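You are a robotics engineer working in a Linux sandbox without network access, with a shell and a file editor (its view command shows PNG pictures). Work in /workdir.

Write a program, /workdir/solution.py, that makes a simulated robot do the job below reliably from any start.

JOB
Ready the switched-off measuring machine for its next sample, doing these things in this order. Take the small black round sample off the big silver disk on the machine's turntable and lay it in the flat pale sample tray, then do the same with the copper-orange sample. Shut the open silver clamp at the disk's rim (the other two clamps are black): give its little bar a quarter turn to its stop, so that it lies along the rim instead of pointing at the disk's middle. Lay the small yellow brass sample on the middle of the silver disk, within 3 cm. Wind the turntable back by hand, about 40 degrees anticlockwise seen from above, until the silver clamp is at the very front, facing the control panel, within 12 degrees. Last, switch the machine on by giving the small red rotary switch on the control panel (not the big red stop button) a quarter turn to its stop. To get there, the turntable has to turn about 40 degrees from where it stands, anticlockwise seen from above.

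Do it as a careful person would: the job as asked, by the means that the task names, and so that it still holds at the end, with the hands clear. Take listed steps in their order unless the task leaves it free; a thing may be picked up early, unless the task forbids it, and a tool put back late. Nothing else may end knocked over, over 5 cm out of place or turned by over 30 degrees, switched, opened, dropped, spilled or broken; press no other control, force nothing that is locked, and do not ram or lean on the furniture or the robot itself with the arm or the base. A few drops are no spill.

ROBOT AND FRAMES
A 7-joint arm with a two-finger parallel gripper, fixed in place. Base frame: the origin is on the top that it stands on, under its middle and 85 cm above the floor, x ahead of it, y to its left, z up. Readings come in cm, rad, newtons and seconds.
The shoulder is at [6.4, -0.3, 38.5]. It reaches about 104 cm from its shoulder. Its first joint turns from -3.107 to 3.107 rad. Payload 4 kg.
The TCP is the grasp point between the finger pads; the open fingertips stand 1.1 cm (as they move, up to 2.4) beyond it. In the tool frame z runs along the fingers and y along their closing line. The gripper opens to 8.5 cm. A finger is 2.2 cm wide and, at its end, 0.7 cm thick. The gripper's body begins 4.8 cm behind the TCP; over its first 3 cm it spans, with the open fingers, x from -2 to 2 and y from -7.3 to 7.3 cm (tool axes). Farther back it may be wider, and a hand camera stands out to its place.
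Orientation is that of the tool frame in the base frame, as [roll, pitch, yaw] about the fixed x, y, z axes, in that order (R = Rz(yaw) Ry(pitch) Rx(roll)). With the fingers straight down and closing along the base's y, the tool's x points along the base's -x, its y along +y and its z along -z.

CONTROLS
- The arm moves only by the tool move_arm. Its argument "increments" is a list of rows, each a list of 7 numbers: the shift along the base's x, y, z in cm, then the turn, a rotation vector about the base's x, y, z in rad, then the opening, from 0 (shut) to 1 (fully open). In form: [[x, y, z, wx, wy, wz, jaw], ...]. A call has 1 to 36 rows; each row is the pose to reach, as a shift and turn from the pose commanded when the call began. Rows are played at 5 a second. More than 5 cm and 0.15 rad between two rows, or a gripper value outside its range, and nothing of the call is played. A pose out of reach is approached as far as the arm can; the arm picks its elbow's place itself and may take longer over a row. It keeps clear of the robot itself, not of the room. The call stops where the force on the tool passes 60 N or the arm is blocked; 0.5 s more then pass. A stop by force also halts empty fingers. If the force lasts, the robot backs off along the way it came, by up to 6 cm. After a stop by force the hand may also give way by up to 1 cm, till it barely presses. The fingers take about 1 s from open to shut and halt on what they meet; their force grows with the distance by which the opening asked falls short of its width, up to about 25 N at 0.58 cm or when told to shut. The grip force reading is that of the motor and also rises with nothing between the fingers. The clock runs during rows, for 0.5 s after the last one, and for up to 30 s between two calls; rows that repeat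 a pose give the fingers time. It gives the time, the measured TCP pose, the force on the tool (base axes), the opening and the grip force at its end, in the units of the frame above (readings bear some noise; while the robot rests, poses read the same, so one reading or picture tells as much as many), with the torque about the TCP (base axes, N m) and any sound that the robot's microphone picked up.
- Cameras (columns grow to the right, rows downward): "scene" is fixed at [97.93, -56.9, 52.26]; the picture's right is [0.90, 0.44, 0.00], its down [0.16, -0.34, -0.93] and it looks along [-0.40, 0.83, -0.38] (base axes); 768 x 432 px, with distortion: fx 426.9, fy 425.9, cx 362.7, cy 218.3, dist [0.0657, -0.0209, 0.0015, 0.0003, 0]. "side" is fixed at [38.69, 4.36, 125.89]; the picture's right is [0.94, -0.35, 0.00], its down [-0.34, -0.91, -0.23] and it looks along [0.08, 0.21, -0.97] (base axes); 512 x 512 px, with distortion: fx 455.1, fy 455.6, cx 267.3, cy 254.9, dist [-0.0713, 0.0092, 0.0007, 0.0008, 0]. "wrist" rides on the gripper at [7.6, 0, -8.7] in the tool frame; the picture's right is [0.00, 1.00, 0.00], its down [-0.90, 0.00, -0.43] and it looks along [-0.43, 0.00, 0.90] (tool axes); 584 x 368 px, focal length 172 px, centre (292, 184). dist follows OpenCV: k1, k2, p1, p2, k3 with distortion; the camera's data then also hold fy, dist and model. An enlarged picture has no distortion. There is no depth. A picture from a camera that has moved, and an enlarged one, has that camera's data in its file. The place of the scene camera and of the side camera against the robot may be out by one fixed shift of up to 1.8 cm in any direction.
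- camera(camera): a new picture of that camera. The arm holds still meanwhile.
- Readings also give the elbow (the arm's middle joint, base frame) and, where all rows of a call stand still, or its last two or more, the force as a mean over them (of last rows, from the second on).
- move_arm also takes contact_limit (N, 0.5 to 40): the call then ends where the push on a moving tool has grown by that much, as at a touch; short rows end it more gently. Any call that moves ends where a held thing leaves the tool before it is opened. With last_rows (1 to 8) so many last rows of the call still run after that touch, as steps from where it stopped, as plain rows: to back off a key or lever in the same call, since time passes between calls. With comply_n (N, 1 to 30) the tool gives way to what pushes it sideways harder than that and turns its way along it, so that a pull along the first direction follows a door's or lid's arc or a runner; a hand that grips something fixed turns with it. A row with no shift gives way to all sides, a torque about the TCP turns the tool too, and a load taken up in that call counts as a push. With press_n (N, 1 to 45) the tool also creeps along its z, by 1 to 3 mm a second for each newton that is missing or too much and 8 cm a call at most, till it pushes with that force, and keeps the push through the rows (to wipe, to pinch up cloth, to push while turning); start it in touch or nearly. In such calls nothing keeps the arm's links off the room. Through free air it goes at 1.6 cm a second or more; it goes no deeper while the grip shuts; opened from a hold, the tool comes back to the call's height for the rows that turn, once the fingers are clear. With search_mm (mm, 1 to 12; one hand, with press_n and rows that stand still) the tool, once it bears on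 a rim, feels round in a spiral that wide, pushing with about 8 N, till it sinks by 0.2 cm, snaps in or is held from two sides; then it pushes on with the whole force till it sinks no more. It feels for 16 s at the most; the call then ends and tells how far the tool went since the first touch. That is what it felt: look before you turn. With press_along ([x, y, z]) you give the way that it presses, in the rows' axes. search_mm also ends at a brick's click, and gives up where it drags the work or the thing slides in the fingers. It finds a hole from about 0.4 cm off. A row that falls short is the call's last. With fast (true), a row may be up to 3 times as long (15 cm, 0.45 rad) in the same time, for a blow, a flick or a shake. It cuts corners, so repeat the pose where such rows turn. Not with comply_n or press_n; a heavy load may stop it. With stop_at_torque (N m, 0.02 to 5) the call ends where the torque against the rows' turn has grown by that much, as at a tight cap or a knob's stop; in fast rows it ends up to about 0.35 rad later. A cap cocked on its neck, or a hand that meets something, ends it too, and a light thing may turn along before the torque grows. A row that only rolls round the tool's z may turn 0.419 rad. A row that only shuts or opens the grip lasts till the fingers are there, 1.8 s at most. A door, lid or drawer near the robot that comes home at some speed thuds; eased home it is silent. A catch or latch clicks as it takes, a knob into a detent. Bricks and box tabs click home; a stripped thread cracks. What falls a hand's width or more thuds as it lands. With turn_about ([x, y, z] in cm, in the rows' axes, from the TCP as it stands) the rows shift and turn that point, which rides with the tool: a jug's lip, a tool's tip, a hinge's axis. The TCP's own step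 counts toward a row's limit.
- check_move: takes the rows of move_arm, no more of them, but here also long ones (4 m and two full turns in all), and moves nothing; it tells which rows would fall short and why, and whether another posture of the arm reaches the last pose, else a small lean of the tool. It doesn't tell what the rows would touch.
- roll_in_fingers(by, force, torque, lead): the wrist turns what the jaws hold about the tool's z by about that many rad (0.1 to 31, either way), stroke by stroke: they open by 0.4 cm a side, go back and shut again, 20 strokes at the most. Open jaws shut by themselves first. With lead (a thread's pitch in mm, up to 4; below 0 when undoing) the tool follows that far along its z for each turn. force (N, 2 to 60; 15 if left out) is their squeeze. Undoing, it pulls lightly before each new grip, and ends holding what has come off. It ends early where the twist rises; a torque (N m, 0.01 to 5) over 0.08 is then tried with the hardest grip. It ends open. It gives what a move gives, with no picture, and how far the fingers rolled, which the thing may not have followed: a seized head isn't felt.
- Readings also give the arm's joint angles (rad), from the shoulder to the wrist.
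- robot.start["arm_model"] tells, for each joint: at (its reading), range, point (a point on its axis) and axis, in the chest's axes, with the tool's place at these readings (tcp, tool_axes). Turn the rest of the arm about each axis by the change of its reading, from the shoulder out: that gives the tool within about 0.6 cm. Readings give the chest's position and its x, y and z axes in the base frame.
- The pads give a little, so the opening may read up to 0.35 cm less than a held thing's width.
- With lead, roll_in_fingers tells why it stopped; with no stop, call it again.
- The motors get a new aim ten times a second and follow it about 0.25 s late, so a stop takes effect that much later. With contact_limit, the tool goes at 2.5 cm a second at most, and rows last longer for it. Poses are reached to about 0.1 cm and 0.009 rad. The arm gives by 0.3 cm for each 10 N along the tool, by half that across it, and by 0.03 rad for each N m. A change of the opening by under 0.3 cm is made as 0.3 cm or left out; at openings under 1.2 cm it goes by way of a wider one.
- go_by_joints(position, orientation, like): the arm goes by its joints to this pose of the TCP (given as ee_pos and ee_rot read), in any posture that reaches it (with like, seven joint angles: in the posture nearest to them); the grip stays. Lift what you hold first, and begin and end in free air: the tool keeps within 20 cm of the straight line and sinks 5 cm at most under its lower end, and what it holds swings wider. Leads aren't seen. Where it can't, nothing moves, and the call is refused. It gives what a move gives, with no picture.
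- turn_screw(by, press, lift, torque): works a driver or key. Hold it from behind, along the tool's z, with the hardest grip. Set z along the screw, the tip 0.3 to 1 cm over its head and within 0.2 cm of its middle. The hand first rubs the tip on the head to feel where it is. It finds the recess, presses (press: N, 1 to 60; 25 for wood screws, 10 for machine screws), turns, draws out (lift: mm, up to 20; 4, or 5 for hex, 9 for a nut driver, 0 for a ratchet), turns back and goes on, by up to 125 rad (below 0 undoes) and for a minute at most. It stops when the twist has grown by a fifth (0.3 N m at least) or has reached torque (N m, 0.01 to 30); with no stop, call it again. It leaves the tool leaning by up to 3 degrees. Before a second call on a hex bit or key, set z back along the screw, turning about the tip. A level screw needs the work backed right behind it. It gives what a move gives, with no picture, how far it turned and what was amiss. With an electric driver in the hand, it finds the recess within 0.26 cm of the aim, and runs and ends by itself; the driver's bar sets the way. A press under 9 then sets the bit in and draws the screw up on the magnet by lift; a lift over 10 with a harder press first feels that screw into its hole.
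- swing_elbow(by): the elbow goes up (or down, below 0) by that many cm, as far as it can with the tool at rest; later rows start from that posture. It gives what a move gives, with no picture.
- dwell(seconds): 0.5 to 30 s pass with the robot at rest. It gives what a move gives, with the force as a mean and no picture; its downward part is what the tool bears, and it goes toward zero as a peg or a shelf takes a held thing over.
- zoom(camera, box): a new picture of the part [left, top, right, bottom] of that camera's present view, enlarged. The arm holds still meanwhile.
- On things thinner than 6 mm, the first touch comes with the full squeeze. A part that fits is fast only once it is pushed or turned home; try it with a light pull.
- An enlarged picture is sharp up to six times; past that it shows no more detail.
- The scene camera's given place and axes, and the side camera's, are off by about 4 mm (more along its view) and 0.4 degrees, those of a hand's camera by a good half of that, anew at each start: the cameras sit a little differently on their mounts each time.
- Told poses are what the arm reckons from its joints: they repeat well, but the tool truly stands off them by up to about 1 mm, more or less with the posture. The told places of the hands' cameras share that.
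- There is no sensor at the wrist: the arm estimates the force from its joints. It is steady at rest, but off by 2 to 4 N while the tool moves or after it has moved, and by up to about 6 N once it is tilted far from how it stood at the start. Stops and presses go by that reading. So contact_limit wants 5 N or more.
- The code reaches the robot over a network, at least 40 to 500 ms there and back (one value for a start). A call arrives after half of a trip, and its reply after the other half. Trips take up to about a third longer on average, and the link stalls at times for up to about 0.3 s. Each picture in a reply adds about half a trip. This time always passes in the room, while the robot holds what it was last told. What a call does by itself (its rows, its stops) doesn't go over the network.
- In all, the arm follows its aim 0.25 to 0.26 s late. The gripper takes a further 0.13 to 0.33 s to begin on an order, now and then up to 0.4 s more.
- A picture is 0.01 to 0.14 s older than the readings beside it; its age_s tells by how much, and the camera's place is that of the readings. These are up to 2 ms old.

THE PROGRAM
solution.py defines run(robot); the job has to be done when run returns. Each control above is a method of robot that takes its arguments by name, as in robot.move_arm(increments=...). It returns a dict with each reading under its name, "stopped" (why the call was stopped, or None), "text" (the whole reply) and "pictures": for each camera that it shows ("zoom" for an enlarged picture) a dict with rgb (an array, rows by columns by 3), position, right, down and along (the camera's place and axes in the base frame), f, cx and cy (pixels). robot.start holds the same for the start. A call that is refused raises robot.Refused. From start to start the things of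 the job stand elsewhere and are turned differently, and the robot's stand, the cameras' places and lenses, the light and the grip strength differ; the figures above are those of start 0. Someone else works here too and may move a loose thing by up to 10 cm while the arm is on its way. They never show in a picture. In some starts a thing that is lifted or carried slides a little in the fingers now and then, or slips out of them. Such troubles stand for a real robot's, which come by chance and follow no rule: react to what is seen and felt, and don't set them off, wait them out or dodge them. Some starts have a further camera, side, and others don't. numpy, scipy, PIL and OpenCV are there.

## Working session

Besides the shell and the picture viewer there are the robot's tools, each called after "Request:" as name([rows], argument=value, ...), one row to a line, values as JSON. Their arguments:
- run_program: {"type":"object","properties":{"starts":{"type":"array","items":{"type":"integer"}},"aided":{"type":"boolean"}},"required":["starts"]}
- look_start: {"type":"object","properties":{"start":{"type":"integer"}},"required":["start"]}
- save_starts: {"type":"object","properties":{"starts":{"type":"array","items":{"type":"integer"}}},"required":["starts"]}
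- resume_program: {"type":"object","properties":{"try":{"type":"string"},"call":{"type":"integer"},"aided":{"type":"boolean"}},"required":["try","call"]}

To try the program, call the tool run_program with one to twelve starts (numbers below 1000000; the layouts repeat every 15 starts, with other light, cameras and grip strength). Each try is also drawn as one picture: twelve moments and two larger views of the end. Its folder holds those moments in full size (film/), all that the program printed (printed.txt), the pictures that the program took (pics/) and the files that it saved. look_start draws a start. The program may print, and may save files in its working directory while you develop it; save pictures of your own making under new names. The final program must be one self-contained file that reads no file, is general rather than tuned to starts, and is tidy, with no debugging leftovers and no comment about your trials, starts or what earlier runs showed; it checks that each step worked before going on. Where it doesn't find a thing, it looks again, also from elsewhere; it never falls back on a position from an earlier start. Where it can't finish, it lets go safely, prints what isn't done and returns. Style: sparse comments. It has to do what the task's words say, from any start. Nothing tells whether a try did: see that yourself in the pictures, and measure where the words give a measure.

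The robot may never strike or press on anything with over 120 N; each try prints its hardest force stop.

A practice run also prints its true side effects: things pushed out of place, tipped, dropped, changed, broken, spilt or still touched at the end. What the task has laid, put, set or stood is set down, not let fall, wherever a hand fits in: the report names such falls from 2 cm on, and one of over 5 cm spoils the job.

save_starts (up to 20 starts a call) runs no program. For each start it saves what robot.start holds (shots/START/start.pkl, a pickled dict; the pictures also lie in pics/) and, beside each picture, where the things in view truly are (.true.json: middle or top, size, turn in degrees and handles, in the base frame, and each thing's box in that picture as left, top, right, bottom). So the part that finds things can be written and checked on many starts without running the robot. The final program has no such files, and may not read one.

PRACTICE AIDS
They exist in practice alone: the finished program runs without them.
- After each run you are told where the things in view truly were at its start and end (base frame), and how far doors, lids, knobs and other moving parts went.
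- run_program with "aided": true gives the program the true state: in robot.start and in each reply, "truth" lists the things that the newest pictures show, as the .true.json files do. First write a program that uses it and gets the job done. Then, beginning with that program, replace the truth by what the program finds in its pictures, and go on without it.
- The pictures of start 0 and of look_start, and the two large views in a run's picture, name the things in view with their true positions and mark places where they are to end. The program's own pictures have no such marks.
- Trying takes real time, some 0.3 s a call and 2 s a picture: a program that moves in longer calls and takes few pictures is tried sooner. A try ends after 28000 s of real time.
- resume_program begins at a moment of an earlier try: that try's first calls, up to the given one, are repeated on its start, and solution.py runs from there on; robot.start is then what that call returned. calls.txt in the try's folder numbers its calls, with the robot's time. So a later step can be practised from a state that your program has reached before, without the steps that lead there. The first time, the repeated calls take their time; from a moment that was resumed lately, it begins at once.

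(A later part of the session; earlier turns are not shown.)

View /tmp/sheet_026_start200.png

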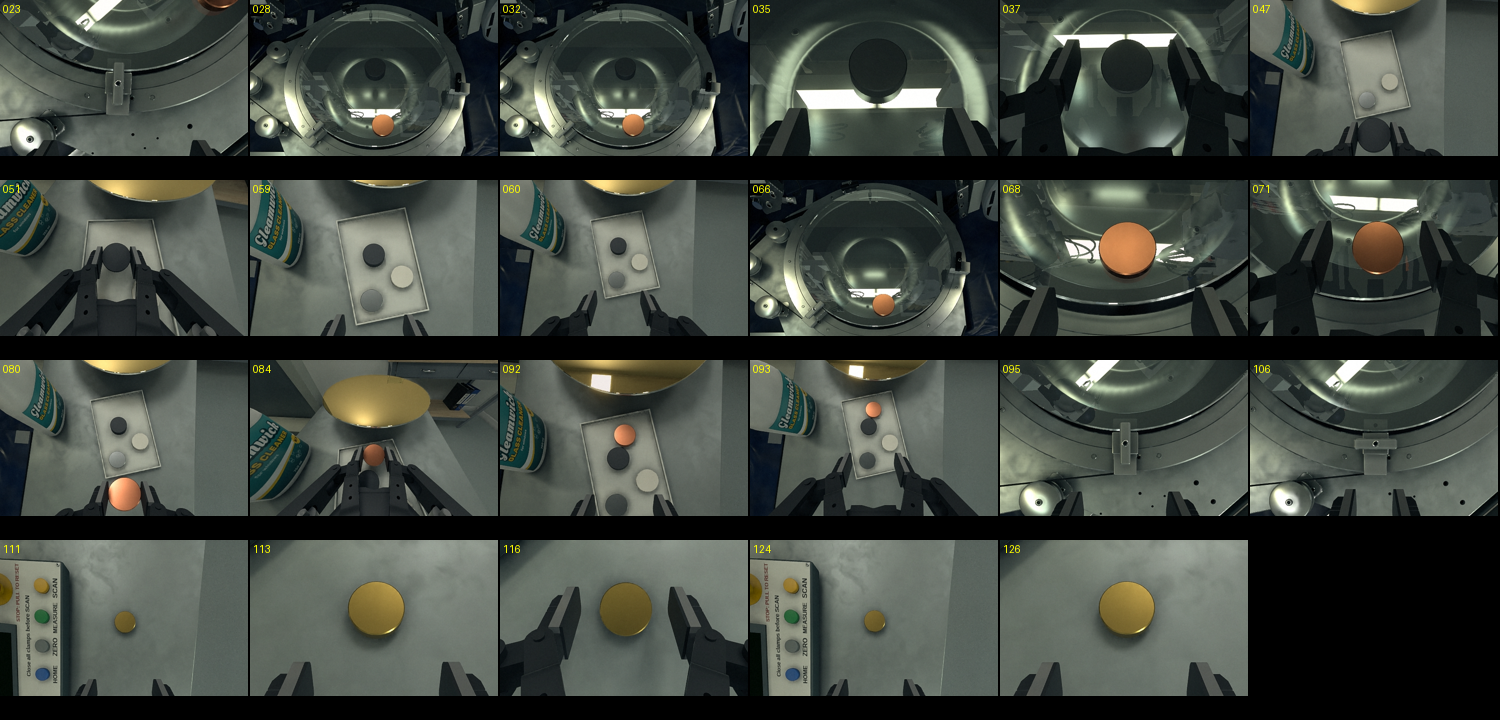

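View /tmp/sheet_026_start201.png

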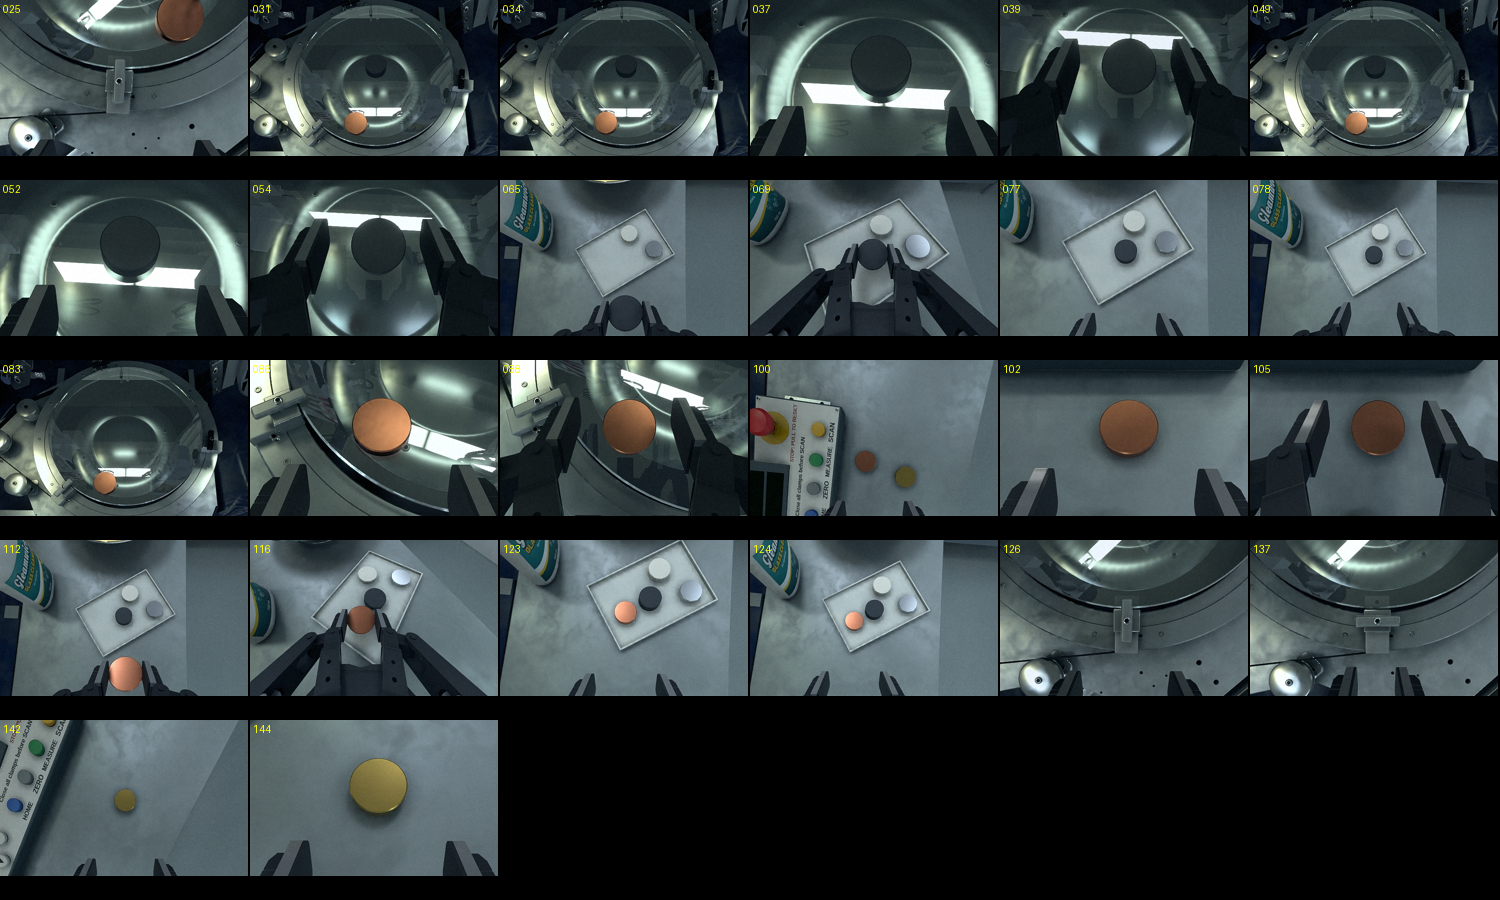

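Request:
run_program(starts=[301,302,303,304,305,306,307,308,309,310,311,312])

```text
start 301: the program ran to its end; ended at 414 s after 169 calls; force stops 0; side effects: none; picture: runs/028_start301/film.png
truly, at the start (base frame, cm): graphite sample middle [41.8, 60.0, 15.5], turned 0.0 degrees; sample tray middle [86.1, 5.8, 0.5], turned -117.0 degrees; copper sample middle [32.7, 65.1, 15.3], turned -95.0 degrees; front disk clamp middle [30.9, 48.1, 15.2], turned to 90.0 degrees (shut 0.0, open 90.0); brass sample middle [65.5, -10.1, 0.6], turned 30.0 degrees; middle of the circular disk top [41.8, 60.0, 14.8], turned -40.0 degrees; turntable middle [41.8, 60.0, 11.2], turned to -40.0 degrees (shut 0.0, open 360.0); mains switch middle [19.5, 25.7, 4.0], turned to 0.0 degrees (shut 0.0, open 90.0); black trigger lead middle [25.5, 63.0, 59.9]; arm head middle [22.0, 65.3, 44.2], slid to 0.0 (shut 0.0, open 7.2); grey probe lead middle [24.9, 64.1, 63.9]; grey shutter lead middle [24.8, 65.4, 63.2]; blue air hose middle [-1.4, 49.7, 19.7]; red air hose middle [-2.3, 51.9, 20.0]; black sensor lead middle [50.0, 58.0, 38.5]; second belt pulley middle [19.4, 49.8, 11.3], turned to 358.1 degrees (shut 0.0, open 360.0)
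truly, at the end (base frame, cm): graphite sample middle [86.7, 2.1, 1.0], turned -42.0 degrees; sample tray middle [86.1, 5.8, 0.5], turned -117.0 degrees; copper sample middle [82.2, 2.2, 0.8], turned 159.0 degrees; front disk clamp middle [41.7, 43.8, 15.2], turned to 0.0 degrees (shut 0.0, open 90.0); brass sample middle [42.0, 60.1, 15.4], turned 150.0 degrees; middle of the circular disk top [41.9, 60.0, 14.8], turned 2.0 degrees; turntable middle [41.9, 60.0, 11.2], turned to 1.8 degrees (shut 0.0, open 360.0); mains switch middle [19.5, 25.7, 4.0], turned to 90.0 degrees (shut 0.0, open 90.0); jog right key middle [42.2, 17.2, 3.5], slid to -0.0 (shut 0.0, open 0.2); jog down key middle [38.6, 15.4, 3.5], slid to -0.0 (shut 0.0, open 0.2); jog up key middle [38.6, 19.3, 3.5], slid to -0.0 (shut 0.0, open 0.2); home key middle [48.5, 16.8, 3.5], slid to -0.0 (shut 0.0, open 0.2); jog left key middle [35.0, 17.2, 3.5], slid to -0.0 (shut 0.0, open 0.2); zero key middle [53.5, 16.8, 3.5], slid to -0.0 (shut 0.0, open 0.2); speed dial middle [28.8, 18.7, 4.0], turned to 60.0 degrees (shut 0.0, open 120.0); measure key middle [58.5, 16.8, 3.5], slid to -0.0 (shut 0.0, open 0.2)
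truly, parts that move: front disk clamp turns from 0 (shut) to 90 (open) degrees: 90 at the start, -0.1 to 90 on the way, 0 at the end; turntable turns from 0 (shut) to 360 (open) degrees: -40 at the start, -40 to 1.8 on the way, 1.8 at the end; mains switch turns from 0 (shut) to 90 (open) degrees: 0 at the start, 0 to 90.1 on the way, 90 at the end; arm head slides from 0 (shut) to 72 (open) mm: 0 at the start, 0 to 0 on the way, 0 at the end; second belt pulley turns from 0 (shut) to 360 (open) degrees: 358.1 at the start, -15.8 to 358.1 on the way, -15.8 at the end; jog right key slides from 0 (shut) to 2 (open) mm: -0 at the start, -0 to -0 on the way, -0 at the end; jog down key slides from 0 (shut) to 2 (open) mm: -0 at the start, -0 to -0 on the way, -0 at the end; jog up key slides from 0 (shut) to 2 (open) mm: -0 at the start, -0 to -0 on the way, -0 at the end

start 302: the program ran to its end; ended at 322 s after 149 calls; force stops 0; side effects: none; picture: runs/028_start302/film.png
truly, at the start (base frame, cm): graphite sample middle [41.8, 60.0, 15.5], turned 0.0 degrees; sample tray middle [81.7, 10.0, 0.5], turned -102.0 degrees; copper sample middle [40.6, 71.3, 15.3], turned 52.0 degrees; front disk clamp middle [30.9, 48.1, 15.2], turned to 90.0 degrees (shut 0.0, open 90.0); brass sample middle [52.3, -3.8, 0.6], turned 98.0 degrees; middle of the circular disk top [41.8, 60.0, 14.8], turned -40.0 degrees; turntable middle [41.8, 60.0, 11.2], turned to -40.0 degrees (shut 0.0, open 360.0); mains switch middle [19.5, 25.7, 4.0], turned to 0.0 degrees (shut 0.0, open 90.0); blue air hose middle [-1.4, 49.7, 19.7]; red air hose middle [-2.3, 51.9, 20.0]; arm head middle [22.0, 65.3, 44.2], slid to 0.0 (shut 0.0, open 7.2); black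 trigger lead middle [25.5, 63.0, 59.9]; white probe cable middle [-2.4, 56.5, 17.6]; grey probe lead middle [24.9, 64.1, 63.9]; grey shutter lead middle [24.8, 65.4, 63.2]; arm carriage middle [11.0, 75.3, 49.8], slid to 0.0 (shut 0.0, open 13.8)
truly, at the end (base frame, cm): graphite sample middle [83.3, 6.5, 1.0], turned -74.0 degrees; sample tray middle [81.7, 10.0, 0.5], turned -102.0 degrees; copper sample middle [79.0, 5.5, 0.8], turned -18.0 degrees; front disk clamp middle [42.0, 43.8, 15.2], turned to 0.0 degrees (shut 0.0, open 90.0); brass sample middle [42.1, 60.2, 15.4], turned -175.0 degrees; middle of the circular disk top [41.9, 60.0, 14.8], turned 3.0 degrees; turntable middle [41.9, 60.0, 11.2], turned to 2.8 degrees (shut 0.0, open 360.0); mains switch middle [19.5, 25.7, 4.0], turned to 90.0 degrees (shut 0.0, open 90.0); jog right key middle [42.2, 17.2, 3.5], slid to -0.0 (shut 0.0, open 0.2); jog down key middle [38.6, 15.4, 3.5], slid to -0.0 (shut 0.0, open 0.2); jog up key middle [38.6, 19.3, 3.5], slid to -0.0 (shut 0.0, open 0.2); home key middle [48.5, 16.8, 3.5], slid to -0.0 (shut 0.0, open 0.2); jog left key middle [35.0, 17.2, 3.5], slid to -0.0 (shut 0.0, open 0.2); zero key middle [53.5, 16.8, 3.5], slid to -0.0 (shut 0.0, open 0.2); speed dial middle [28.8, 18.7, 4.0], turned to 60.0 degrees (shut 0.0, open 120.0); measure key middle [58.5, 16.8, 3.5], slid to -0.0 (shut 0.0, open 0.2)
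truly, parts that move: front disk clamp turns from 0 (shut) to 90 (open) degrees: 90 at the start, -0 to 90 on the way, 0 at the end; turntable turns from 0 (shut) to 360 (open) degrees: -40 at the start, -40 to 2.8 on the way, 2.8 at the end; mains switch turns from 0 (shut) to 90 (open) degrees: 0 at the start, 0 to 90 on the way, 90 at the end; arm head slides from 0 (shut) to 72 (open) mm: 0 at the start, 0 to 0 on the way, 0 at the end; arm carriage slides from 0 (shut) to 138 (open) mm: 0 at the start, 0 to 0 on the way, 0 at the end; jog right key slides from 0 (shut) to 2 (open) mm: -0 at the start, -0 to -0 on the way, -0 at the end; jog down key slides from 0 (shut) to 2 (open) mm: -0 at the start, -0 to -0 on the way, -0 at the end; jog up key slides from 0 (shut) to 2 (open) mm: -0 at the start, -0 to -0 on the way, -0 at the end

start 303: the program ran to its end; ended at 327 s after 150 calls; force stops 0; side effects: none; picture: runs/028_start303/film.png
truly, at the start (base frame, cm): graphite sample middle [41.8, 60.0, 15.5], turned 0.0 degrees; sample tray middle [80.4, 20.3, 0.5], turned -113.0 degrees; copper sample middle [36.6, 68.2, 15.3], turned 100.0 degrees; front disk clamp middle [30.9, 48.1, 15.2], turned to 90.0 degrees (shut 0.0, open 90.0); brass sample middle [67.3, -4.0, 0.6], turned 161.0 degrees; middle of the circular disk top [41.8, 60.0, 14.8], turned -40.0 degrees; turntable middle [41.8, 60.0, 11.2], turned to -40.0 degrees (shut 0.0, open 360.0); mains switch middle [19.5, 25.7, 4.0], turned to 0.0 degrees (shut 0.0, open 90.0); black trigger lead middle [25.5, 63.0, 59.9]; arm head middle [22.0, 65.3, 44.2], slid to 0.0 (shut 0.0, open 7.2); grey probe lead middle [24.9, 64.1, 63.9]; grey shutter lead middle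 [24.8, 65.4, 63.2]; black sensor lead middle [50.0, 58.0, 38.5]; black filter lead middle [50.6, 59.2, 39.1]; blue air hose middle [-1.4, 49.7, 19.7]; second belt pulley middle [19.4, 49.8, 11.3], turned to 358.1 degrees (shut 0.0, open 360.0)
truly, at the end (base frame, cm): graphite sample middle [80.3, 17.1, 1.0], turned -55.0 degrees; sample tray middle [80.4, 20.3, 0.5], turned -113.0 degrees; copper sample middle [75.9, 14.6, 0.8], turned 67.0 degrees; front disk clamp middle [41.8, 43.8, 15.2], turned to 0.0 degrees (shut 0.0, open 90.0); brass sample middle [42.2, 60.1, 15.4], turned -75.0 degrees; middle of the circular disk top [41.9, 60.0, 14.8], turned 2.0 degrees; turntable middle [41.9, 60.0, 11.2], turned to 2.1 degrees (shut 0.0, open 360.0); mains switch middle [19.5, 25.7, 4.0], turned to 90.0 degrees (shut 0.0, open 90.0); jog right key middle [42.2, 17.2, 3.5], slid to -0.0 (shut 0.0, open 0.2); jog down key middle [38.6, 15.4, 3.5], slid to -0.0 (shut 0.0, open 0.2); jog up key middle [38.6, 19.3, 3.5], slid to -0.0 (shut 0.0, open 0.2); home key middle [48.5, 16.8, 3.5], slid to -0.0 (shut 0.0, open 0.2); jog left key middle [35.0, 17.2, 3.5], slid to -0.0 (shut 0.0, open 0.2); zero key middle [53.5, 16.8, 3.5], slid to -0.0 (shut 0.0, open 0.2); speed dial middle [28.8, 18.7, 4.0], turned to 60.0 degrees (shut 0.0, open 120.0); measure key middle [58.5, 16.8, 3.5], slid to -0.0 (shut 0.0, open 0.2)
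truly, parts that move: front disk clamp turns from 0 (shut) to 90 (open) degrees: 90 at the start, -0 to 90 on the way, 0 at the end; turntable turns from 0 (shut) to 360 (open) degrees: -40 at the start, -40 to 2.1 on the way, 2.1 at the end; mains switch turns from 0 (shut) to 90 (open) degrees: 0 at the start, 0 to 90 on the way, 90 at the end; arm head slides from 0 (shut) to 72 (open) mm: 0 at the start, 0 to 0 on the way, 0 at the end; second belt pulley turns from 0 (shut) to 360 (open) degrees: 358.1 at the start, -19 to 358.1 on the way, -19 at the end; jog right key slides from 0 (shut) to 2 (open) mm: -0 at the start, -0 to -0 on the way, -0 at the end; jog down key slides from 0 (shut) to 2 (open) mm: -0 at the start, -0 to -0 on the way, -0 at the end; jog up key slides from 0 (shut) to 2 (open) mm: -0 at the start, -0 to -0 on the way, -0 at the end

start 304: the program ran to its end; ended at 371 s after 187 calls; force stops 0; side effects: none; picture: runs/028_start304/film.png
truly, at the start (base frame, cm): graphite sample middle [41.8, 60.0, 15.5], turned 0.0 degrees; sample tray middle [91.4, 8.1, 0.5], turned -145.0 degrees; copper sample middle [53.4, 56.1, 15.3], turned 171.0 degrees; front disk clamp middle [30.9, 48.1, 15.2], turned to 90.0 degrees (shut 0.0, open 90.0); brass sample middle [62.2, 1.6, 0.6], turned 136.0 degrees; middle of the circular disk top [41.8, 60.0, 14.8], turned -40.0 degrees; turntable middle [41.8, 60.0, 11.2], turned to -40.0 degrees (shut 0.0, open 360.0); mains switch middle [19.5, 25.7, 4.0], turned to 0.0 degrees (shut 0.0, open 90.0); black sensor lead middle [50.0, 58.0, 38.5]; black filter lead middle [50.6, 59.2, 39.1]; black trigger lead middle [25.5, 63.0, 59.9]; arm head middle [22.0, 65.3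, 44.2], slid to 0.0 (shut 0.0, open 7.2); grey probe lead middle [24.9, 64.1, 63.9]; grey shutter lead middle [24.8, 65.4, 63.2]; sensor drum middle [56.0, 59.7, 29.1], turned to 0.0 degrees (shut 0.0, open 10.0)
truly, at the end (base frame, cm): graphite sample middle [89.5, 5.8, 1.0], turned -85.0 degrees; sample tray middle [91.4, 8.1, 0.5], turned -145.0 degrees; copper sample middle [84.6, 6.0, 0.8], turned 141.0 degrees; front disk clamp middle [41.5, 43.8, 15.2], turned to 0.0 degrees (shut 0.0, open 90.0); brass sample middle [42.6, 58.9, 15.4], turned -121.0 degrees; middle of the circular disk top [41.9, 60.0, 14.8], turned 1.0 degrees; turntable middle [41.9, 60.0, 11.2], turned to 1.1 degrees (shut 0.0, open 360.0); mains switch middle [19.5, 25.7, 4.0], turned to 90.0 degrees (shut 0.0, open 90.0); jog right key middle [42.2, 17.2, 3.5], slid to -0.0 (shut 0.0, open 0.2); jog down key middle [38.6, 15.4, 3.5], slid to -0.0 (shut 0.0, open 0.2); jog up key middle [38.6, 19.3, 3.5], slid to -0.0 (shut 0.0, open 0.2); jog left key middle [35.0, 17.2, 3.5], slid to -0.0 (shut 0.0, open 0.2); home key middle [48.5, 16.8, 3.5], slid to -0.0 (shut 0.0, open 0.2); zero key middle [53.5, 16.8, 3.5], slid to -0.0 (shut 0.0, open 0.2); speed dial middle [28.8, 18.7, 4.0], turned to 60.0 degrees (shut 0.0, open 120.0); measure key middle [58.5, 16.8, 3.5], slid to -0.0 (shut 0.0, open 0.2)
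truly, parts that move: front disk clamp turns from 0 (shut) to 90 (open) degrees: 90 at the start, -0.1 to 90 on the way, 0 at the end; turntable turns from 0 (shut) to 360 (open) degrees: -40 at the start, -40 to 1.1 on the way, 1.1 at the end; mains switch turns from 0 (shut) to 90 (open) degrees: 0 at the start, 0 to 90 on the way, 90 at the end; arm head slides from 0 (shut) to 72 (open) mm: 0 at the start, 0 to 0 on the way, 0 at the end; sensor drum turns from 0 (shut) to 10 (open) degrees: 0 at the start, 0 to 0 on the way, 0 at the end; jog right key slides from 0 (shut) to 2 (open) mm: -0 at the start, -0 to -0 on the way, -0 at the end; jog down key slides from 0 (shut) to 2 (open) mm: -0 at the start, -0 to -0 on the way, -0 at the end; jog up key slides from 0 (shut) to 2 (open) mm: -0 at the start, -0 to -0 on the way, -0 at the end

start 305: the program ran to its end; ended at 354 s after 167 calls; force stops 0; side effects: none; picture: runs/028_start305/film.png
truly, at the start (base frame, cm): graphite sample middle [41.8, 60.0, 15.5], turned 0.0 degrees; sample tray middle [96.1, 6.0, 0.5], turned 16.0 degrees; copper sample middle [43.2, 48.8, 15.3], turned -146.0 degrees; front disk clamp middle [30.9, 48.1, 15.2], turned to 90.0 degrees (shut 0.0, open 90.0); brass sample middle [58.8, 2.6, 0.6], turned 150.0 degrees; middle of the circular disk top [41.8, 60.0, 14.8], turned -40.0 degrees; turntable middle [41.8, 60.0, 11.2], turned to -40.0 degrees (shut 0.0, open 360.0); mains switch middle [19.5, 25.7, 4.0], turned to 0.0 degrees (shut 0.0, open 90.0); black trigger lead middle [25.5, 63.0, 59.9]; arm head middle [22.0, 65.3, 44.2], slid to 0.0 (shut 0.0, open 7.2); grey probe lead middle [24.9, 64.1, 63.9]; grey shutter lead middle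 [24.8, 65.4, 63.2]; blue air hose middle [-1.4, 49.7, 19.7]; red air hose middle [-2.3, 51.9, 20.0]; arm carriage middle [11.0, 75.3, 49.8], slid to 0.0 (shut 0.0, open 13.8); second belt pulley middle [19.4, 49.8, 11.3], turned to 358.1 degrees (shut 0.0, open 360.0)
truly, at the end (base frame, cm): graphite sample middle [98.1, 7.5, 1.0], turned -75.0 degrees; sample tray middle [96.1, 6.0, 0.5], turned 16.0 degrees; copper sample middle [103.1, 5.9, 0.8], turned 125.0 degrees; front disk clamp middle [42.0, 43.8, 15.2], turned to 0.0 degrees (shut 0.0, open 90.0); brass sample middle [42.2, 60.1, 15.4], turned -121.0 degrees; middle of the circular disk top [41.9, 60.0, 14.8], turned 3.0 degrees; turntable middle [41.9, 60.0, 11.2], turned to 2.9 degrees (shut 0.0, open 360.0); mains switch middle [19.5, 25.7, 4.0], turned to 90.0 degrees (shut 0.0, open 90.0); jog right key middle [42.2, 17.2, 3.5], slid to -0.0 (shut 0.0, open 0.2); jog down key middle [38.6, 15.4, 3.5], slid to -0.0 (shut 0.0, open 0.2); jog up key middle [38.6, 19.3, 3.5], slid to -0.0 (shut 0.0, open 0.2); home key middle [48.5, 16.8, 3.5], slid to -0.0 (shut 0.0, open 0.2); jog left key middle [35.0, 17.2, 3.5], slid to -0.0 (shut 0.0, open 0.2); zero key middle [53.5, 16.8, 3.5], slid to -0.0 (shut 0.0, open 0.2); speed dial middle [28.8, 18.7, 4.0], turned to 60.0 degrees (shut 0.0, open 120.0); measure key middle [58.5, 16.8, 3.5], slid to -0.0 (shut 0.0, open 0.2)
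truly, parts that move: front disk clamp turns from 0 (shut) to 90 (open) degrees: 90 at the start, -0 to 90 on the way, 0 at the end; turntable turns from 0 (shut) to 360 (open) degrees: -40 at the start, -40 to 2.9 on the way, 2.9 at the end; mains switch turns from 0 (shut) to 90 (open) degrees: 0 at the start, 0 to 90 on the way, 90 at the end; arm head slides from 0 (shut) to 72 (open) mm: 0 at the start, 0 to 0 on the way, 0 at the end; arm carriage slides from 0 (shut) to 138 (open) mm: 0 at the start, 0 to 0 on the way, 0 at the end; second belt pulley turns from 0 (shut) to 360 (open) degrees: 358.1 at the start, -26.2 to 358.1 on the way, -26.2 at the end; jog right key slides from 0 (shut) to 2 (open) mm: -0 at the start, -0 to -0 on the way, -0 at the end; jog down key slides from 0 (shut) to 2 (open) mm: -0 at the start, -0 to -0 on the way, -0 at the end

start 306: the program ran to its end; ended at 570 s after 250 calls; force stops 0; side effects: sample graphite was dropped, not set down; graphite sample was let fall 13 cm into its place; picture: runs/028_start306/film.png
truly, at the start (base frame, cm): graphite sample middle [36.8, 60.0, 15.5], turned 0.0 degrees; sample tray middle [89.3, 3.2, 0.5], turned 123.0 degrees; copper sample middle [33.3, 48.9, 15.3], turned -25.0 degrees; front disk clamp middle [25.9, 48.1, 15.2], turned to 90.0 degrees (shut 0.0, open 90.0); brass sample middle [52.7, 0.6, 0.6], turned -82.0 degrees; middle of the circular disk top [36.8, 60.0, 14.8], turned -40.0 degrees; turntable middle [36.8, 60.0, 11.2], turned to -40.0 degrees (shut 0.0, open 360.0); mains switch middle [14.5, 25.7, 4.0], turned to 0.0 degrees (shut 0.0, open 90.0); black sensor lead middle [45.0, 58.0, 38.5]; black filter lead middle [45.6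, 59.2, 39.1]; sensor drum middle [51.0, 59.7, 29.1], turned to 0.0 degrees (shut 0.0, open 10.0); sensor head middle [60.6, 63.8, 42.7], slid to 0.0 (shut 0.0, open 5.0); right disk clamp middle [52.8, 57.5, 15.2], turned to -0.0 degrees (shut 0.0, open 90.0); circular disk middle [36.8, 60.0, 14.6], turned -40.0 degrees; emergency stop middle [57.8, 24.7, 5.5], slid to -0.0 (shut 0.0, open 0.6); arm head middle [17.0, 65.3, 44.2], slid to 0.0 (shut 0.0, open 7.2)
truly, at the end (base frame, cm): graphite sample middle [35.1, 32.0, 3.1], turned -57.0 degrees; sample tray middle [89.3, 3.2, 0.5], turned 123.0 degrees; copper sample middle [33.3, 48.9, 15.3], turned -25.0 degrees; front disk clamp middle [25.9, 48.1, 15.2], turned to 90.0 degrees (shut 0.0, open 90.0); brass sample middle [52.7, 0.6, 0.6], turned -82.0 degrees; middle of the circular disk top [36.8, 60.0, 14.8], turned -40.0 degrees; turntable middle [36.8, 60.0, 11.2], turned to -40.0 degrees (shut 0.0, open 360.0); mains switch middle [14.5, 25.7, 4.0], turned to 0.0 degrees (shut 0.0, open 90.0); jog right key middle [37.2, 17.2, 3.5], slid to -0.0 (shut 0.0, open 0.2); jog down key middle [33.6, 15.4, 3.5], slid to -0.0 (shut 0.0, open 0.2); jog up key middle [33.6, 19.3, 3.5], slid to -0.0 (shut 0.0, open 0.2); home key middle [43.5, 16.8, 3.5], slid to -0.0 (shut 0.0, open 0.2); jog left key middle [30.0, 17.2, 3.5], slid to -0.0 (shut 0.0, open 0.2); zero key middle [48.5, 16.8, 3.5], slid to -0.0 (shut 0.0, open 0.2); speed dial middle [23.8, 18.7, 4.0], turned to 60.0 degrees (shut 0.0, open 120.0); measure key middle [53.5, 16.8, 3.5], slid to -0.0 (shut 0.0, open 0.2)
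truly, parts that move: front disk clamp turns from 0 (shut) to 90 (open) degrees: 90 at the start, 90 to 90 on the way, 90 at the end; turntable turns from 0 (shut) to 360 (open) degrees: -40 at the start, -40 to -40 on the way, -40 at the end; mains switch turns from 0 (shut) to 90 (open) degrees: 0 at the start, 0 to 0 on the way, 0 at the end; sensor drum turns from 0 (shut) to 10 (open) degrees: 0 at the start, 0 to 0 on the way, 0 at the end; sensor head slides from 0 (shut) to 50 (open) mm: 0 at the start, 0 to 0 on the way, 0 at the end; right disk clamp turns from 0 (shut) to 90 (open) degrees: -0 at the start, -0 to -0 on the way, 0 at the end; emergency stop slides from 0 (shut) to 6 (open) mm: -0 at the start, -0 to -0 on the way, -0 at the end; arm head slides from 0 (shut) to 72 (open) mm: 0 at the start, 0 to 0 on the way, 0 at the end
Stopped: the black sample isn't in its place. Not done: lay the black sample in the tray; lay the copper sample in the tray; shut the silver clamp; lay the brass sample on the disk; wind the turntable back; switch the machine on.

start 307: the program ran to its end; ended at 369 s after 177 calls; force stops 0; side effects: none; picture: runs/028_start307/film.png
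truly, at the start (base frame, cm): graphite sample middle [36.8, 60.0, 15.5], turned 0.0 degrees; sample tray middle [64.6, 0.0, 0.5], turned 105.0 degrees; copper sample middle [34.7, 69.9, 15.3], turned 114.0 degrees; front disk clamp middle [25.9, 48.1, 15.2], turned to 90.0 degrees (shut 0.0, open 90.0); brass sample middle [81.1, 0.8, 0.6], turned -119.0 degrees; middle of the circular disk top [36.8, 60.0, 14.8], turned -40.0 degrees; turntable middle [36.8, 60.0, 11.2], turned to -40.0 degrees (shut 0.0, open 360.0); mains switch middle [14.5, 25.7, 4.0], turned to 0.0 degrees (shut 0.0, open 90.0)
truly, at the end (base frame, cm): graphite sample middle [63.2, 1.8, 1.0], turned -79.0 degrees; sample tray middle [64.6, 0.0, 0.5], turned 105.0 degrees; copper sample middle [65.9, 6.8, 0.8], turned 76.0 degrees; front disk clamp middle [36.7, 43.8, 15.2], turned to 0.0 degrees (shut 0.0, open 90.0); brass sample middle [37.2, 59.6, 15.4], turned -2.0 degrees; middle of the circular disk top [36.9, 60.0, 14.8], turned 2.0 degrees; turntable middle [36.9, 60.0, 11.2], turned to 1.7 degrees (shut 0.0, open 360.0); mains switch middle [14.5, 25.7, 4.0], turned to 90.0 degrees (shut 0.0, open 90.0); jog right key middle [37.2, 17.2, 3.5], slid to -0.0 (shut 0.0, open 0.2); jog down key middle [33.6, 15.4, 3.5], slid to -0.0 (shut 0.0, open 0.2); jog up key middle [33.6, 19.3, 3.5], slid to -0.0 (shut 0.0, open 0.2); home key middle [43.5, 16.8, 3.5], slid to -0.0 (shut 0.0, open 0.2); jog left key middle [30.0, 17.2, 3.5], slid to -0.0 (shut 0.0, open 0.2); zero key middle [48.5, 16.8, 3.5], slid to -0.0 (shut 0.0, open 0.2); speed dial middle [23.8, 18.7, 4.0], turned to 60.0 degrees (shut 0.0, open 120.0); measure key middle [53.5, 16.8, 3.5], slid to -0.0 (shut 0.0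, open 0.2)
truly, parts that move: front disk clamp turns from 0 (shut) to 90 (open) degrees: 90 at the start, -0 to 90 on the way, 0 at the end; turntable turns from 0 (shut) to 360 (open) degrees: -40 at the start, -40 to 1.7 on the way, 1.7 at the end; mains switch turns from 0 (shut) to 90 (open) degrees: 0 at the start, 0 to 90 on the way, 90 at the end; jog right key slides from 0 (shut) to 2 (open) mm: -0 at the start, -0 to -0 on the way, -0 at the end; jog down key slides from 0 (shut) to 2 (open) mm: -0 at the start, -0 to -0 on the way, -0 at the end; jog up key slides from 0 (shut) to 2 (open) mm: -0 at the start, -0 to -0 on the way, -0 at the end; jog left key slides from 0 (shut) to 2 (open) mm: -0 at the start, -0 to -0 on the way, -0 at the end; home key slides from 0 (shut) to 2 (open) mm: -0 at the start, -0 to -0 on the way, -0 at the end

start 308: the program ran to its end; ended at 327 s after 150 calls; force stops 0; side effects: none; picture: runs/028_start308/film.png
truly, at the start (base frame, cm): graphite sample middle [41.8, 60.0, 15.5], turned 0.0 degrees; sample tray middle [86.8, 8.0, 0.5], turned -83.0 degrees; copper sample middle [35.3, 54.6, 15.3], turned -51.0 degrees; front disk clamp middle [30.9, 48.1, 15.2], turned to 90.0 degrees (shut 0.0, open 90.0); brass sample middle [68.2, -3.9, 0.6], turned 52.0 degrees; middle of the circular disk top [41.8, 60.0, 14.8], turned -40.0 degrees; turntable middle [41.8, 60.0, 11.2], turned to -40.0 degrees (shut 0.0, open 360.0); mains switch middle [19.5, 25.7, 4.0], turned to 0.0 degrees (shut 0.0, open 90.0); arm head middle [22.0, 65.3, 44.2], slid to 0.0 (shut 0.0, open 7.2); black trigger lead middle [25.5, 63.0, 59.9]; grey probe lead middle [24.9, 64.1, 63.9]; grey shutter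 lead middle [24.8, 65.4, 63.2]; blue air hose middle [-1.4, 49.7, 19.7]; second belt pulley middle [19.4, 49.8, 11.3], turned to 358.1 degrees (shut 0.0, open 360.0); black sensor lead middle [50.0, 58.0, 38.5]; red air hose middle [-2.3, 51.9, 20.0]
truly, at the end (base frame, cm): graphite sample middle [86.2, 4.1, 1.0], turned -76.0 degrees; sample tray middle [86.8, 8.0, 0.5], turned -83.0 degrees; copper sample middle [89.9, 7.6, 0.8], turned -138.0 degrees; front disk clamp middle [41.6, 43.8, 15.2], turned to 0.0 degrees (shut 0.0, open 90.0); brass sample middle [42.0, 59.7, 15.4], turned 176.0 degrees; middle of the circular disk top [41.9, 60.0, 14.8], turned 2.0 degrees; turntable middle [41.9, 60.0, 11.2], turned to 1.5 degrees (shut 0.0, open 360.0); mains switch middle [19.5, 25.7, 4.0], turned to 90.0 degrees (shut 0.0, open 90.0); jog right key middle [42.2, 17.2, 3.5], slid to -0.0 (shut 0.0, open 0.2); jog down key middle [38.6, 15.4, 3.5], slid to -0.0 (shut 0.0, open 0.2); jog up key middle [38.6, 19.3, 3.5], slid to -0.0 (shut 0.0, open 0.2); home key middle [48.5, 16.8, 3.5], slid to -0.0 (shut 0.0, open 0.2); jog left key middle [35.0, 17.2, 3.5], slid to -0.0 (shut 0.0, open 0.2); zero key middle [53.5, 16.8, 3.5], slid to -0.0 (shut 0.0, open 0.2); speed dial middle [28.8, 18.7, 4.0], turned to 60.0 degrees (shut 0.0, open 120.0); measure key middle [58.5, 16.8, 3.5], slid to -0.0 (shut 0.0, open 0.2)
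truly, parts that move: front disk clamp turns from 0 (shut) to 90 (open) degrees: 90 at the start, -0 to 90 on the way, 0 at the end; turntable turns from 0 (shut) to 360 (open) degrees: -40 at the start, -40.1 to 1.5 on the way, 1.5 at the end; mains switch turns from 0 (shut) to 90 (open) degrees: 0 at the start, 0 to 90 on the way, 90 at the end; arm head slides from 0 (shut) to 72 (open) mm: 0 at the start, 0 to 0 on the way, 0 at the end; second belt pulley turns from 0 (shut) to 360 (open) degrees: 358.1 at the start, -13.6 to 358.6 on the way, -13.6 at the end; jog right key slides from 0 (shut) to 2 (open) mm: -0 at the start, -0 to -0 on the way, -0 at the end; jog down key slides from 0 (shut) to 2 (open) mm: -0 at the start, -0 to -0 on the way, -0 at the end; jog up key slides from 0 (shut) to 2 (open) mm: -0 at the start, -0 to -0 on the way, -0 at the end

start 309: the program ran to its end; ended at 370 s after 146 calls; force stops 0; side effects: none; picture: runs/028_start309/film.png
truly, at the start (base frame, cm): graphite sample middle [36.8, 60.0, 15.5], turned 0.0 degrees; sample tray middle [87.4, 7.7, 0.5], turned -113.0 degrees; copper sample middle [38.1, 54.2, 15.3], turned 97.0 degrees; front disk clamp middle [25.9, 48.1, 15.2], turned to 90.0 degrees (shut 0.0, open 90.0); brass sample middle [79.2, -9.5, 0.6], turned -142.0 degrees; middle of the circular disk top [36.8, 60.0, 14.8], turned -40.0 degrees; turntable middle [36.8, 60.0, 11.2], turned to -40.0 degrees (shut 0.0, open 360.0); mains switch middle [14.5, 25.7, 4.0], turned to 0.0 degrees (shut 0.0, open 90.0); black sensor lead middle [45.0, 58.0, 38.5]; black filter lead middle [45.6, 59.2, 39.1]; sensor drum middle [51.0, 59.7, 29.1], turned to 0.0 degrees (shut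 0.0, open 10.0); black trigger lead middle [20.5, 63.0, 59.9]; arm head middle [17.0, 65.3, 44.2], slid to 0.0 (shut 0.0, open 7.2); sensor head middle [60.6, 63.8, 42.7], slid to 0.0 (shut 0.0, open 5.0); grey probe lead middle [19.9, 64.1, 63.9]; grey shutter lead middle [19.8, 65.4, 63.2]
truly, at the end (base frame, cm): graphite sample middle [87.0, 4.7, 1.0], turned -89.0 degrees; sample tray middle [87.4, 7.7, 0.5], turned -113.0 degrees; copper sample middle [82.3, 3.4, 0.8], turned 0.0 degrees; front disk clamp middle [36.7, 43.8, 15.2], turned to 0.0 degrees (shut 0.0, open 90.0); brass sample middle [37.1, 59.5, 15.4], turned -10.0 degrees; middle of the circular disk top [36.9, 60.0, 14.8], turned 2.0 degrees; turntable middle [36.9, 60.0, 11.2], turned to 1.8 degrees (shut 0.0, open 360.0); mains switch middle [14.5, 25.7, 4.0], turned to 90.0 degrees (shut 0.0, open 90.0); jog right key middle [37.2, 17.2, 3.5], slid to -0.0 (shut 0.0, open 0.2); jog down key middle [33.6, 15.4, 3.5], slid to -0.0 (shut 0.0, open 0.2); jog up key middle [33.6, 19.3, 3.5], slid to -0.0 (shut 0.0, open 0.2); jog left key middle [30.0, 17.2, 3.5], slid to -0.0 (shut 0.0, open 0.2); home key middle [43.5, 16.8, 3.5], slid to -0.0 (shut 0.0, open 0.2); zero key middle [48.5, 16.8, 3.5], slid to -0.0 (shut 0.0, open 0.2); speed dial middle [23.8, 18.7, 4.0], turned to 60.0 degrees (shut 0.0, open 120.0); measure key middle [53.5, 16.8, 3.5], slid to -0.0 (shut 0.0, open 0.2)
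truly, parts that move: front disk clamp turns from 0 (shut) to 90 (open) degrees: 90 at the start, -0 to 90 on the way, 0 at the end; turntable turns from 0 (shut) to 360 (open) degrees: -40 at the start, -40 to 1.8 on the way, 1.8 at the end; mains switch turns from 0 (shut) to 90 (open) degrees: 0 at the start, 0 to 90 on the way, 90 at the end; sensor drum turns from 0 (shut) to 10 (open) degrees: 0 at the start, 0 to 0 on the way, 0 at the end; arm head slides from 0 (shut) to 72 (open) mm: 0 at the start, 0 to 0 on the way, 0 at the end; sensor head slides from 0 (shut) to 50 (open) mm: 0 at the start, 0 to 0 on the way, 0 at the end; jog right key slides from 0 (shut) to 2 (open) mm: -0 at the start, -0 to -0 on the way, -0 at the end; jog down key slides from 0 (shut) to 2 (open) mm: -0 at the start, -0 to -0 on the way, -0 at the end

start 310: the program ran to its end; ended at 361 s after 171 calls; force stops 0; side effects: none; picture: runs/028_start310/film.png
truly, at the start (base frame, cm): graphite sample middle [36.8, 60.0, 15.5], turned 0.0 degrees; sample tray middle [76.5, 19.7, 0.5], turned 90.0 degrees; copper sample middle [30.2, 53.6, 15.3], turned -54.0 degrees; front disk clamp middle [25.9, 48.1, 15.2], turned to 90.0 degrees (shut 0.0, open 90.0); brass sample middle [64.5, -4.2, 0.6], turned 57.0 degrees; middle of the circular disk top [36.8, 60.0, 14.8], turned -40.0 degrees; turntable middle [36.8, 60.0, 11.2], turned to -40.0 degrees (shut 0.0, open 360.0); mains switch middle [14.5, 25.7, 4.0], turned to 0.0 degrees (shut 0.0, open 90.0); arm head middle [17.0, 65.3, 44.2], slid to 0.0 (shut 0.0, open 7.2); black trigger lead middle [20.5, 63.0, 59.9]; grey probe lead middle [19.9, 64.1, 63.9]; grey shutter lead middle [19.8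, 65.4, 63.2]; black sensor lead middle [45.0, 58.0, 38.5]; black filter lead middle [45.6, 59.2, 39.1]; second belt pulley middle [14.4, 49.8, 11.3], turned to 358.1 degrees (shut 0.0, open 360.0); blue air hose middle [-6.4, 49.7, 19.7]
truly, at the end (base frame, cm): graphite sample middle [76.6, 23.8, 1.0], turned -70.0 degrees; sample tray middle [76.5, 19.7, 0.5], turned 90.0 degrees; copper sample middle [74.9, 20.1, 0.8], turned -125.0 degrees; front disk clamp middle [37.0, 43.8, 15.2], turned to 0.0 degrees (shut 0.0, open 90.0); brass sample middle [37.2, 60.3, 15.4], turned 144.0 degrees; middle of the circular disk top [36.9, 60.0, 14.8], turned 3.0 degrees; turntable middle [36.9, 60.0, 11.2], turned to 2.6 degrees (shut 0.0, open 360.0); mains switch middle [14.5, 25.7, 4.0], turned to 90.0 degrees (shut 0.0, open 90.0); jog right key middle [37.2, 17.2, 3.5], slid to -0.0 (shut 0.0, open 0.2); jog down key middle [33.6, 15.4, 3.5], slid to -0.0 (shut 0.0, open 0.2); jog up key middle [33.6, 19.3, 3.5], slid to -0.0 (shut 0.0, open 0.2); home key middle [43.5, 16.8, 3.5], slid to -0.0 (shut 0.0, open 0.2); jog left key middle [30.0, 17.2, 3.5], slid to -0.0 (shut 0.0, open 0.2); zero key middle [48.5, 16.8, 3.5], slid to -0.0 (shut 0.0, open 0.2); speed dial middle [23.8, 18.7, 4.0], turned to 60.0 degrees (shut 0.0, open 120.0); measure key middle [53.5, 16.8, 3.5], slid to -0.0 (shut 0.0, open 0.2)
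truly, parts that move: front disk clamp turns from 0 (shut) to 90 (open) degrees: 90 at the start, -0.1 to 90 on the way, 0 at the end; turntable turns from 0 (shut) to 360 (open) degrees: -40 at the start, -40 to 2.6 on the way, 2.6 at the end; mains switch turns from 0 (shut) to 90 (open) degrees: 0 at the start, 0 to 90 on the way, 90 at the end; arm head slides from 0 (shut) to 72 (open) mm: 0 at the start, 0 to 0 on the way, 0 at the end; second belt pulley turns from 0 (shut) to 360 (open) degrees: 358.1 at the start, -23.3 to 358.1 on the way, -23.3 at the end; jog right key slides from 0 (shut) to 2 (open) mm: -0 at the start, -0 to -0 on the way, -0 at the end; jog down key slides from 0 (shut) to 2 (open) mm: -0 at the start, -0 to -0 on the way, -0 at the end; jog up key slides from 0 (shut) to 2 (open) mm: -0 at the start, -0 to -0 on the way, -0 at the end

start 311: the program ran to its end; ended at 332 s after 151 calls; force stops 0; side effects: none; picture: runs/028_start311/film.png
truly, at the start (base frame, cm): graphite sample middle [36.8, 60.0, 15.5], turned 0.0 degrees; sample tray middle [75.9, 9.7, 0.5], turned 97.0 degrees; copper sample middle [25.6, 57.6, 15.3], turned -50.0 degrees; front disk clamp middle [25.9, 48.1, 15.2], turned to 90.0 degrees (shut 0.0, open 90.0); brass sample middle [55.1, 10.7, 0.6], turned -49.0 degrees; middle of the circular disk top [36.8, 60.0, 14.8], turned -40.0 degrees; turntable middle [36.8, 60.0, 11.2], turned to -40.0 degrees (shut 0.0, open 360.0); mains switch middle [14.5, 25.7, 4.0], turned to 0.0 degrees (shut 0.0, open 90.0); home key middle [43.5, 16.8, 3.5], slid to -0.0 (shut 0.0, open 0.2); zero key middle [48.5, 16.8, 3.5], slid to -0.0 (shut 0.0, open 0.2); measure key middle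 [53.5, 16.8, 3.5], slid to -0.0 (shut 0.0, open 0.2); jog right key middle [37.2, 17.2, 3.5], slid to -0.0 (shut 0.0, open 0.2); jog down key middle [33.6, 15.4, 3.5], slid to -0.0 (shut 0.0, open 0.2); scan key middle [58.5, 16.8, 3.5], slid to -0.0 (shut 0.0, open 0.2); jog up key middle [33.6, 19.3, 3.5], slid to -0.0 (shut 0.0, open 0.2); emergency stop middle [57.8, 24.7, 5.5], slid to -0.0 (shut 0.0, open 0.6)
truly, at the end (base frame, cm): graphite sample middle [74.8, 12.5, 1.0], turned -73.0 degrees; sample tray middle [75.9, 9.7, 0.5], turned 97.0 degrees; copper sample middle [78.5, 16.1, 0.8], turned -128.0 degrees; front disk clamp middle [36.9, 43.8, 15.2], turned to 0.0 degrees (shut 0.0, open 90.0); brass sample middle [36.9, 60.2, 15.4], turned 4.0 degrees; middle of the circular disk top [36.9, 60.0, 14.8], turned 2.0 degrees; turntable middle [36.9, 60.0, 11.2], turned to 2.4 degrees (shut 0.0, open 360.0); mains switch middle [14.5, 25.7, 4.0], turned to 90.0 degrees (shut 0.0, open 90.0); jog right key middle [37.2, 17.2, 3.5], slid to -0.0 (shut 0.0, open 0.2); jog down key middle [33.6, 15.4, 3.5], slid to -0.0 (shut 0.0, open 0.2); jog up key middle [33.6, 19.3, 3.5], slid to -0.0 (shut 0.0, open 0.2); home key middle [43.5, 16.8, 3.5], slid to -0.0 (shut 0.0, open 0.2); jog left key middle [30.0, 17.2, 3.5], slid to -0.0 (shut 0.0, open 0.2); zero key middle [48.5, 16.8, 3.5], slid to -0.0 (shut 0.0, open 0.2); speed dial middle [23.8, 18.7, 4.0], turned to 60.0 degrees (shut 0.0, open 120.0); measure key middle [53.5, 16.8, 3.5], slid to -0.0 (shut 0.0, open 0.2)
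truly, parts that move: front disk clamp turns from 0 (shut) to 90 (open) degrees: 90 at the start, -0 to 90 on the way, 0 at the end; turntable turns from 0 (shut) to 360 (open) degrees: -40 at the start, -40 to 2.4 on the way, 2.4 at the end; mains switch turns from 0 (shut) to 90 (open) degrees: 0 at the start, 0 to 90 on the way, 90 at the end; home key slides from 0 (shut) to 2 (open) mm: -0 at the start, -0 to -0 on the way, -0 at the end; zero key slides from 0 (shut) to 2 (open) mm: -0 at the start, -0 to -0 on the way, -0 at the end; measure key slides from 0 (shut) to 2 (open) mm: -0 at the start, -0 to -0 on the way, -0 at the end; jog right key slides from 0 (shut) to 2 (open) mm: -0 at the start, -0 to -0 on the way, -0 at the end; jog down key slides from 0 (shut) to 2 (open) mm: -0 at the start, -0 to -0 on the way, -0 at the end

start 312: the program ran to its end; ended at 428 s after 177 calls; force stops 0; side effects: none; picture: runs/028_start312/film.png
truly, at the start (base frame, cm): graphite sample middle [36.8, 60.0, 15.5], turned 0.0 degrees; sample tray middle [85.4, -1.0, 0.5], turned 96.0 degrees; copper sample middle [28.9, 65.6, 15.3], turned 176.0 degrees; front disk clamp middle [25.9, 48.1, 15.2], turned to 90.0 degrees (shut 0.0, open 90.0); brass sample middle [47.8, -7.9, 0.6], turned -43.0 degrees; middle of the circular disk top [36.8, 60.0, 14.8], turned -40.0 degrees; turntable middle [36.8, 60.0, 11.2], turned to -40.0 degrees (shut 0.0, open 360.0); mains switch middle [14.5, 25.7, 4.0], turned to 0.0 degrees (shut 0.0, open 90.0); black sensor lead middle [45.0, 58.0, 38.5]; black filter lead middle [45.6, 59.2, 39.1]
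truly, at the end (base frame, cm): graphite sample middle [84.6, 0.7, 1.0], turned -89.0 degrees; sample tray middle [85.4, -1.0, 0.5], turned 96.0 degrees; copper sample middle [87.8, 5.3, 0.8], turned 155.0 degrees; front disk clamp middle [36.9, 43.8, 15.2], turned to 0.0 degrees (shut 0.0, open 90.0); brass sample middle [37.0, 60.0, 15.4], turned 24.0 degrees; middle of the circular disk top [36.9, 60.0, 14.8], turned 2.0 degrees; turntable middle [36.9, 60.0, 11.2], turned to 2.2 degrees (shut 0.0, open 360.0); mains switch middle [14.5, 25.7, 4.0], turned to 90.0 degrees (shut 0.0, open 90.0); jog right key middle [37.2, 17.2, 3.5], slid to -0.0 (shut 0.0, open 0.2); jog down key middle [33.6, 15.4, 3.5], slid to -0.0 (shut 0.0, open 0.2); jog up key middle [33.6, 19.3, 3.5], slid to -0.0 (shut 0.0, open 0.2); home key middle [43.5, 16.8, 3.5], slid to -0.0 (shut 0.0, open 0.2); jog left key middle [30.0, 17.2, 3.5], slid to -0.0 (shut 0.0, open 0.2); zero key middle [48.5, 16.8, 3.5], slid to -0.0 (shut 0.0, open 0.2); speed dial middle [23.8, 18.7, 4.0], turned to 60.0 degrees (shut 0.0, open 120.0); measure key middle [53.5, 16.8, 3.5], slid to -0.0 (shut 0.0, open 0.2)
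truly, parts that move: front disk clamp turns from 0 (shut) to 90 (open) degrees: 90 at the start, -0 to 90 on the way, 0 at the end; turntable turns from 0 (shut) to 360 (open) degrees: -40 at the start, -40 to 2.2 on the way, 2.2 at the end; mains switch turns from 0 (shut) to 90 (open) degrees: 0 at the start, 0 to 90 on the way, 90 at the end; jog right key slides from 0 (shut) to 2 (open) mm: -0 at the start, -0 to -0 on the way, -0 at the end; jog down key slides from 0 (shut) to 2 (open) mm: -0 at the start, -0 to -0 on the way, -0 at the end; jog up key slides from 0 (shut) to 2 (open) mm: -0 at the start, -0 to -0 on the way, -0 at the end; home key slides from 0 (shut) to 2 (open) mm: -0 at the start, -0 to -0 on the way, -0 at the end; jog left key slides from 0 (shut) to 2 (open) mm: -0 at the start, -0 to -0 on the way, -0 at the end
```

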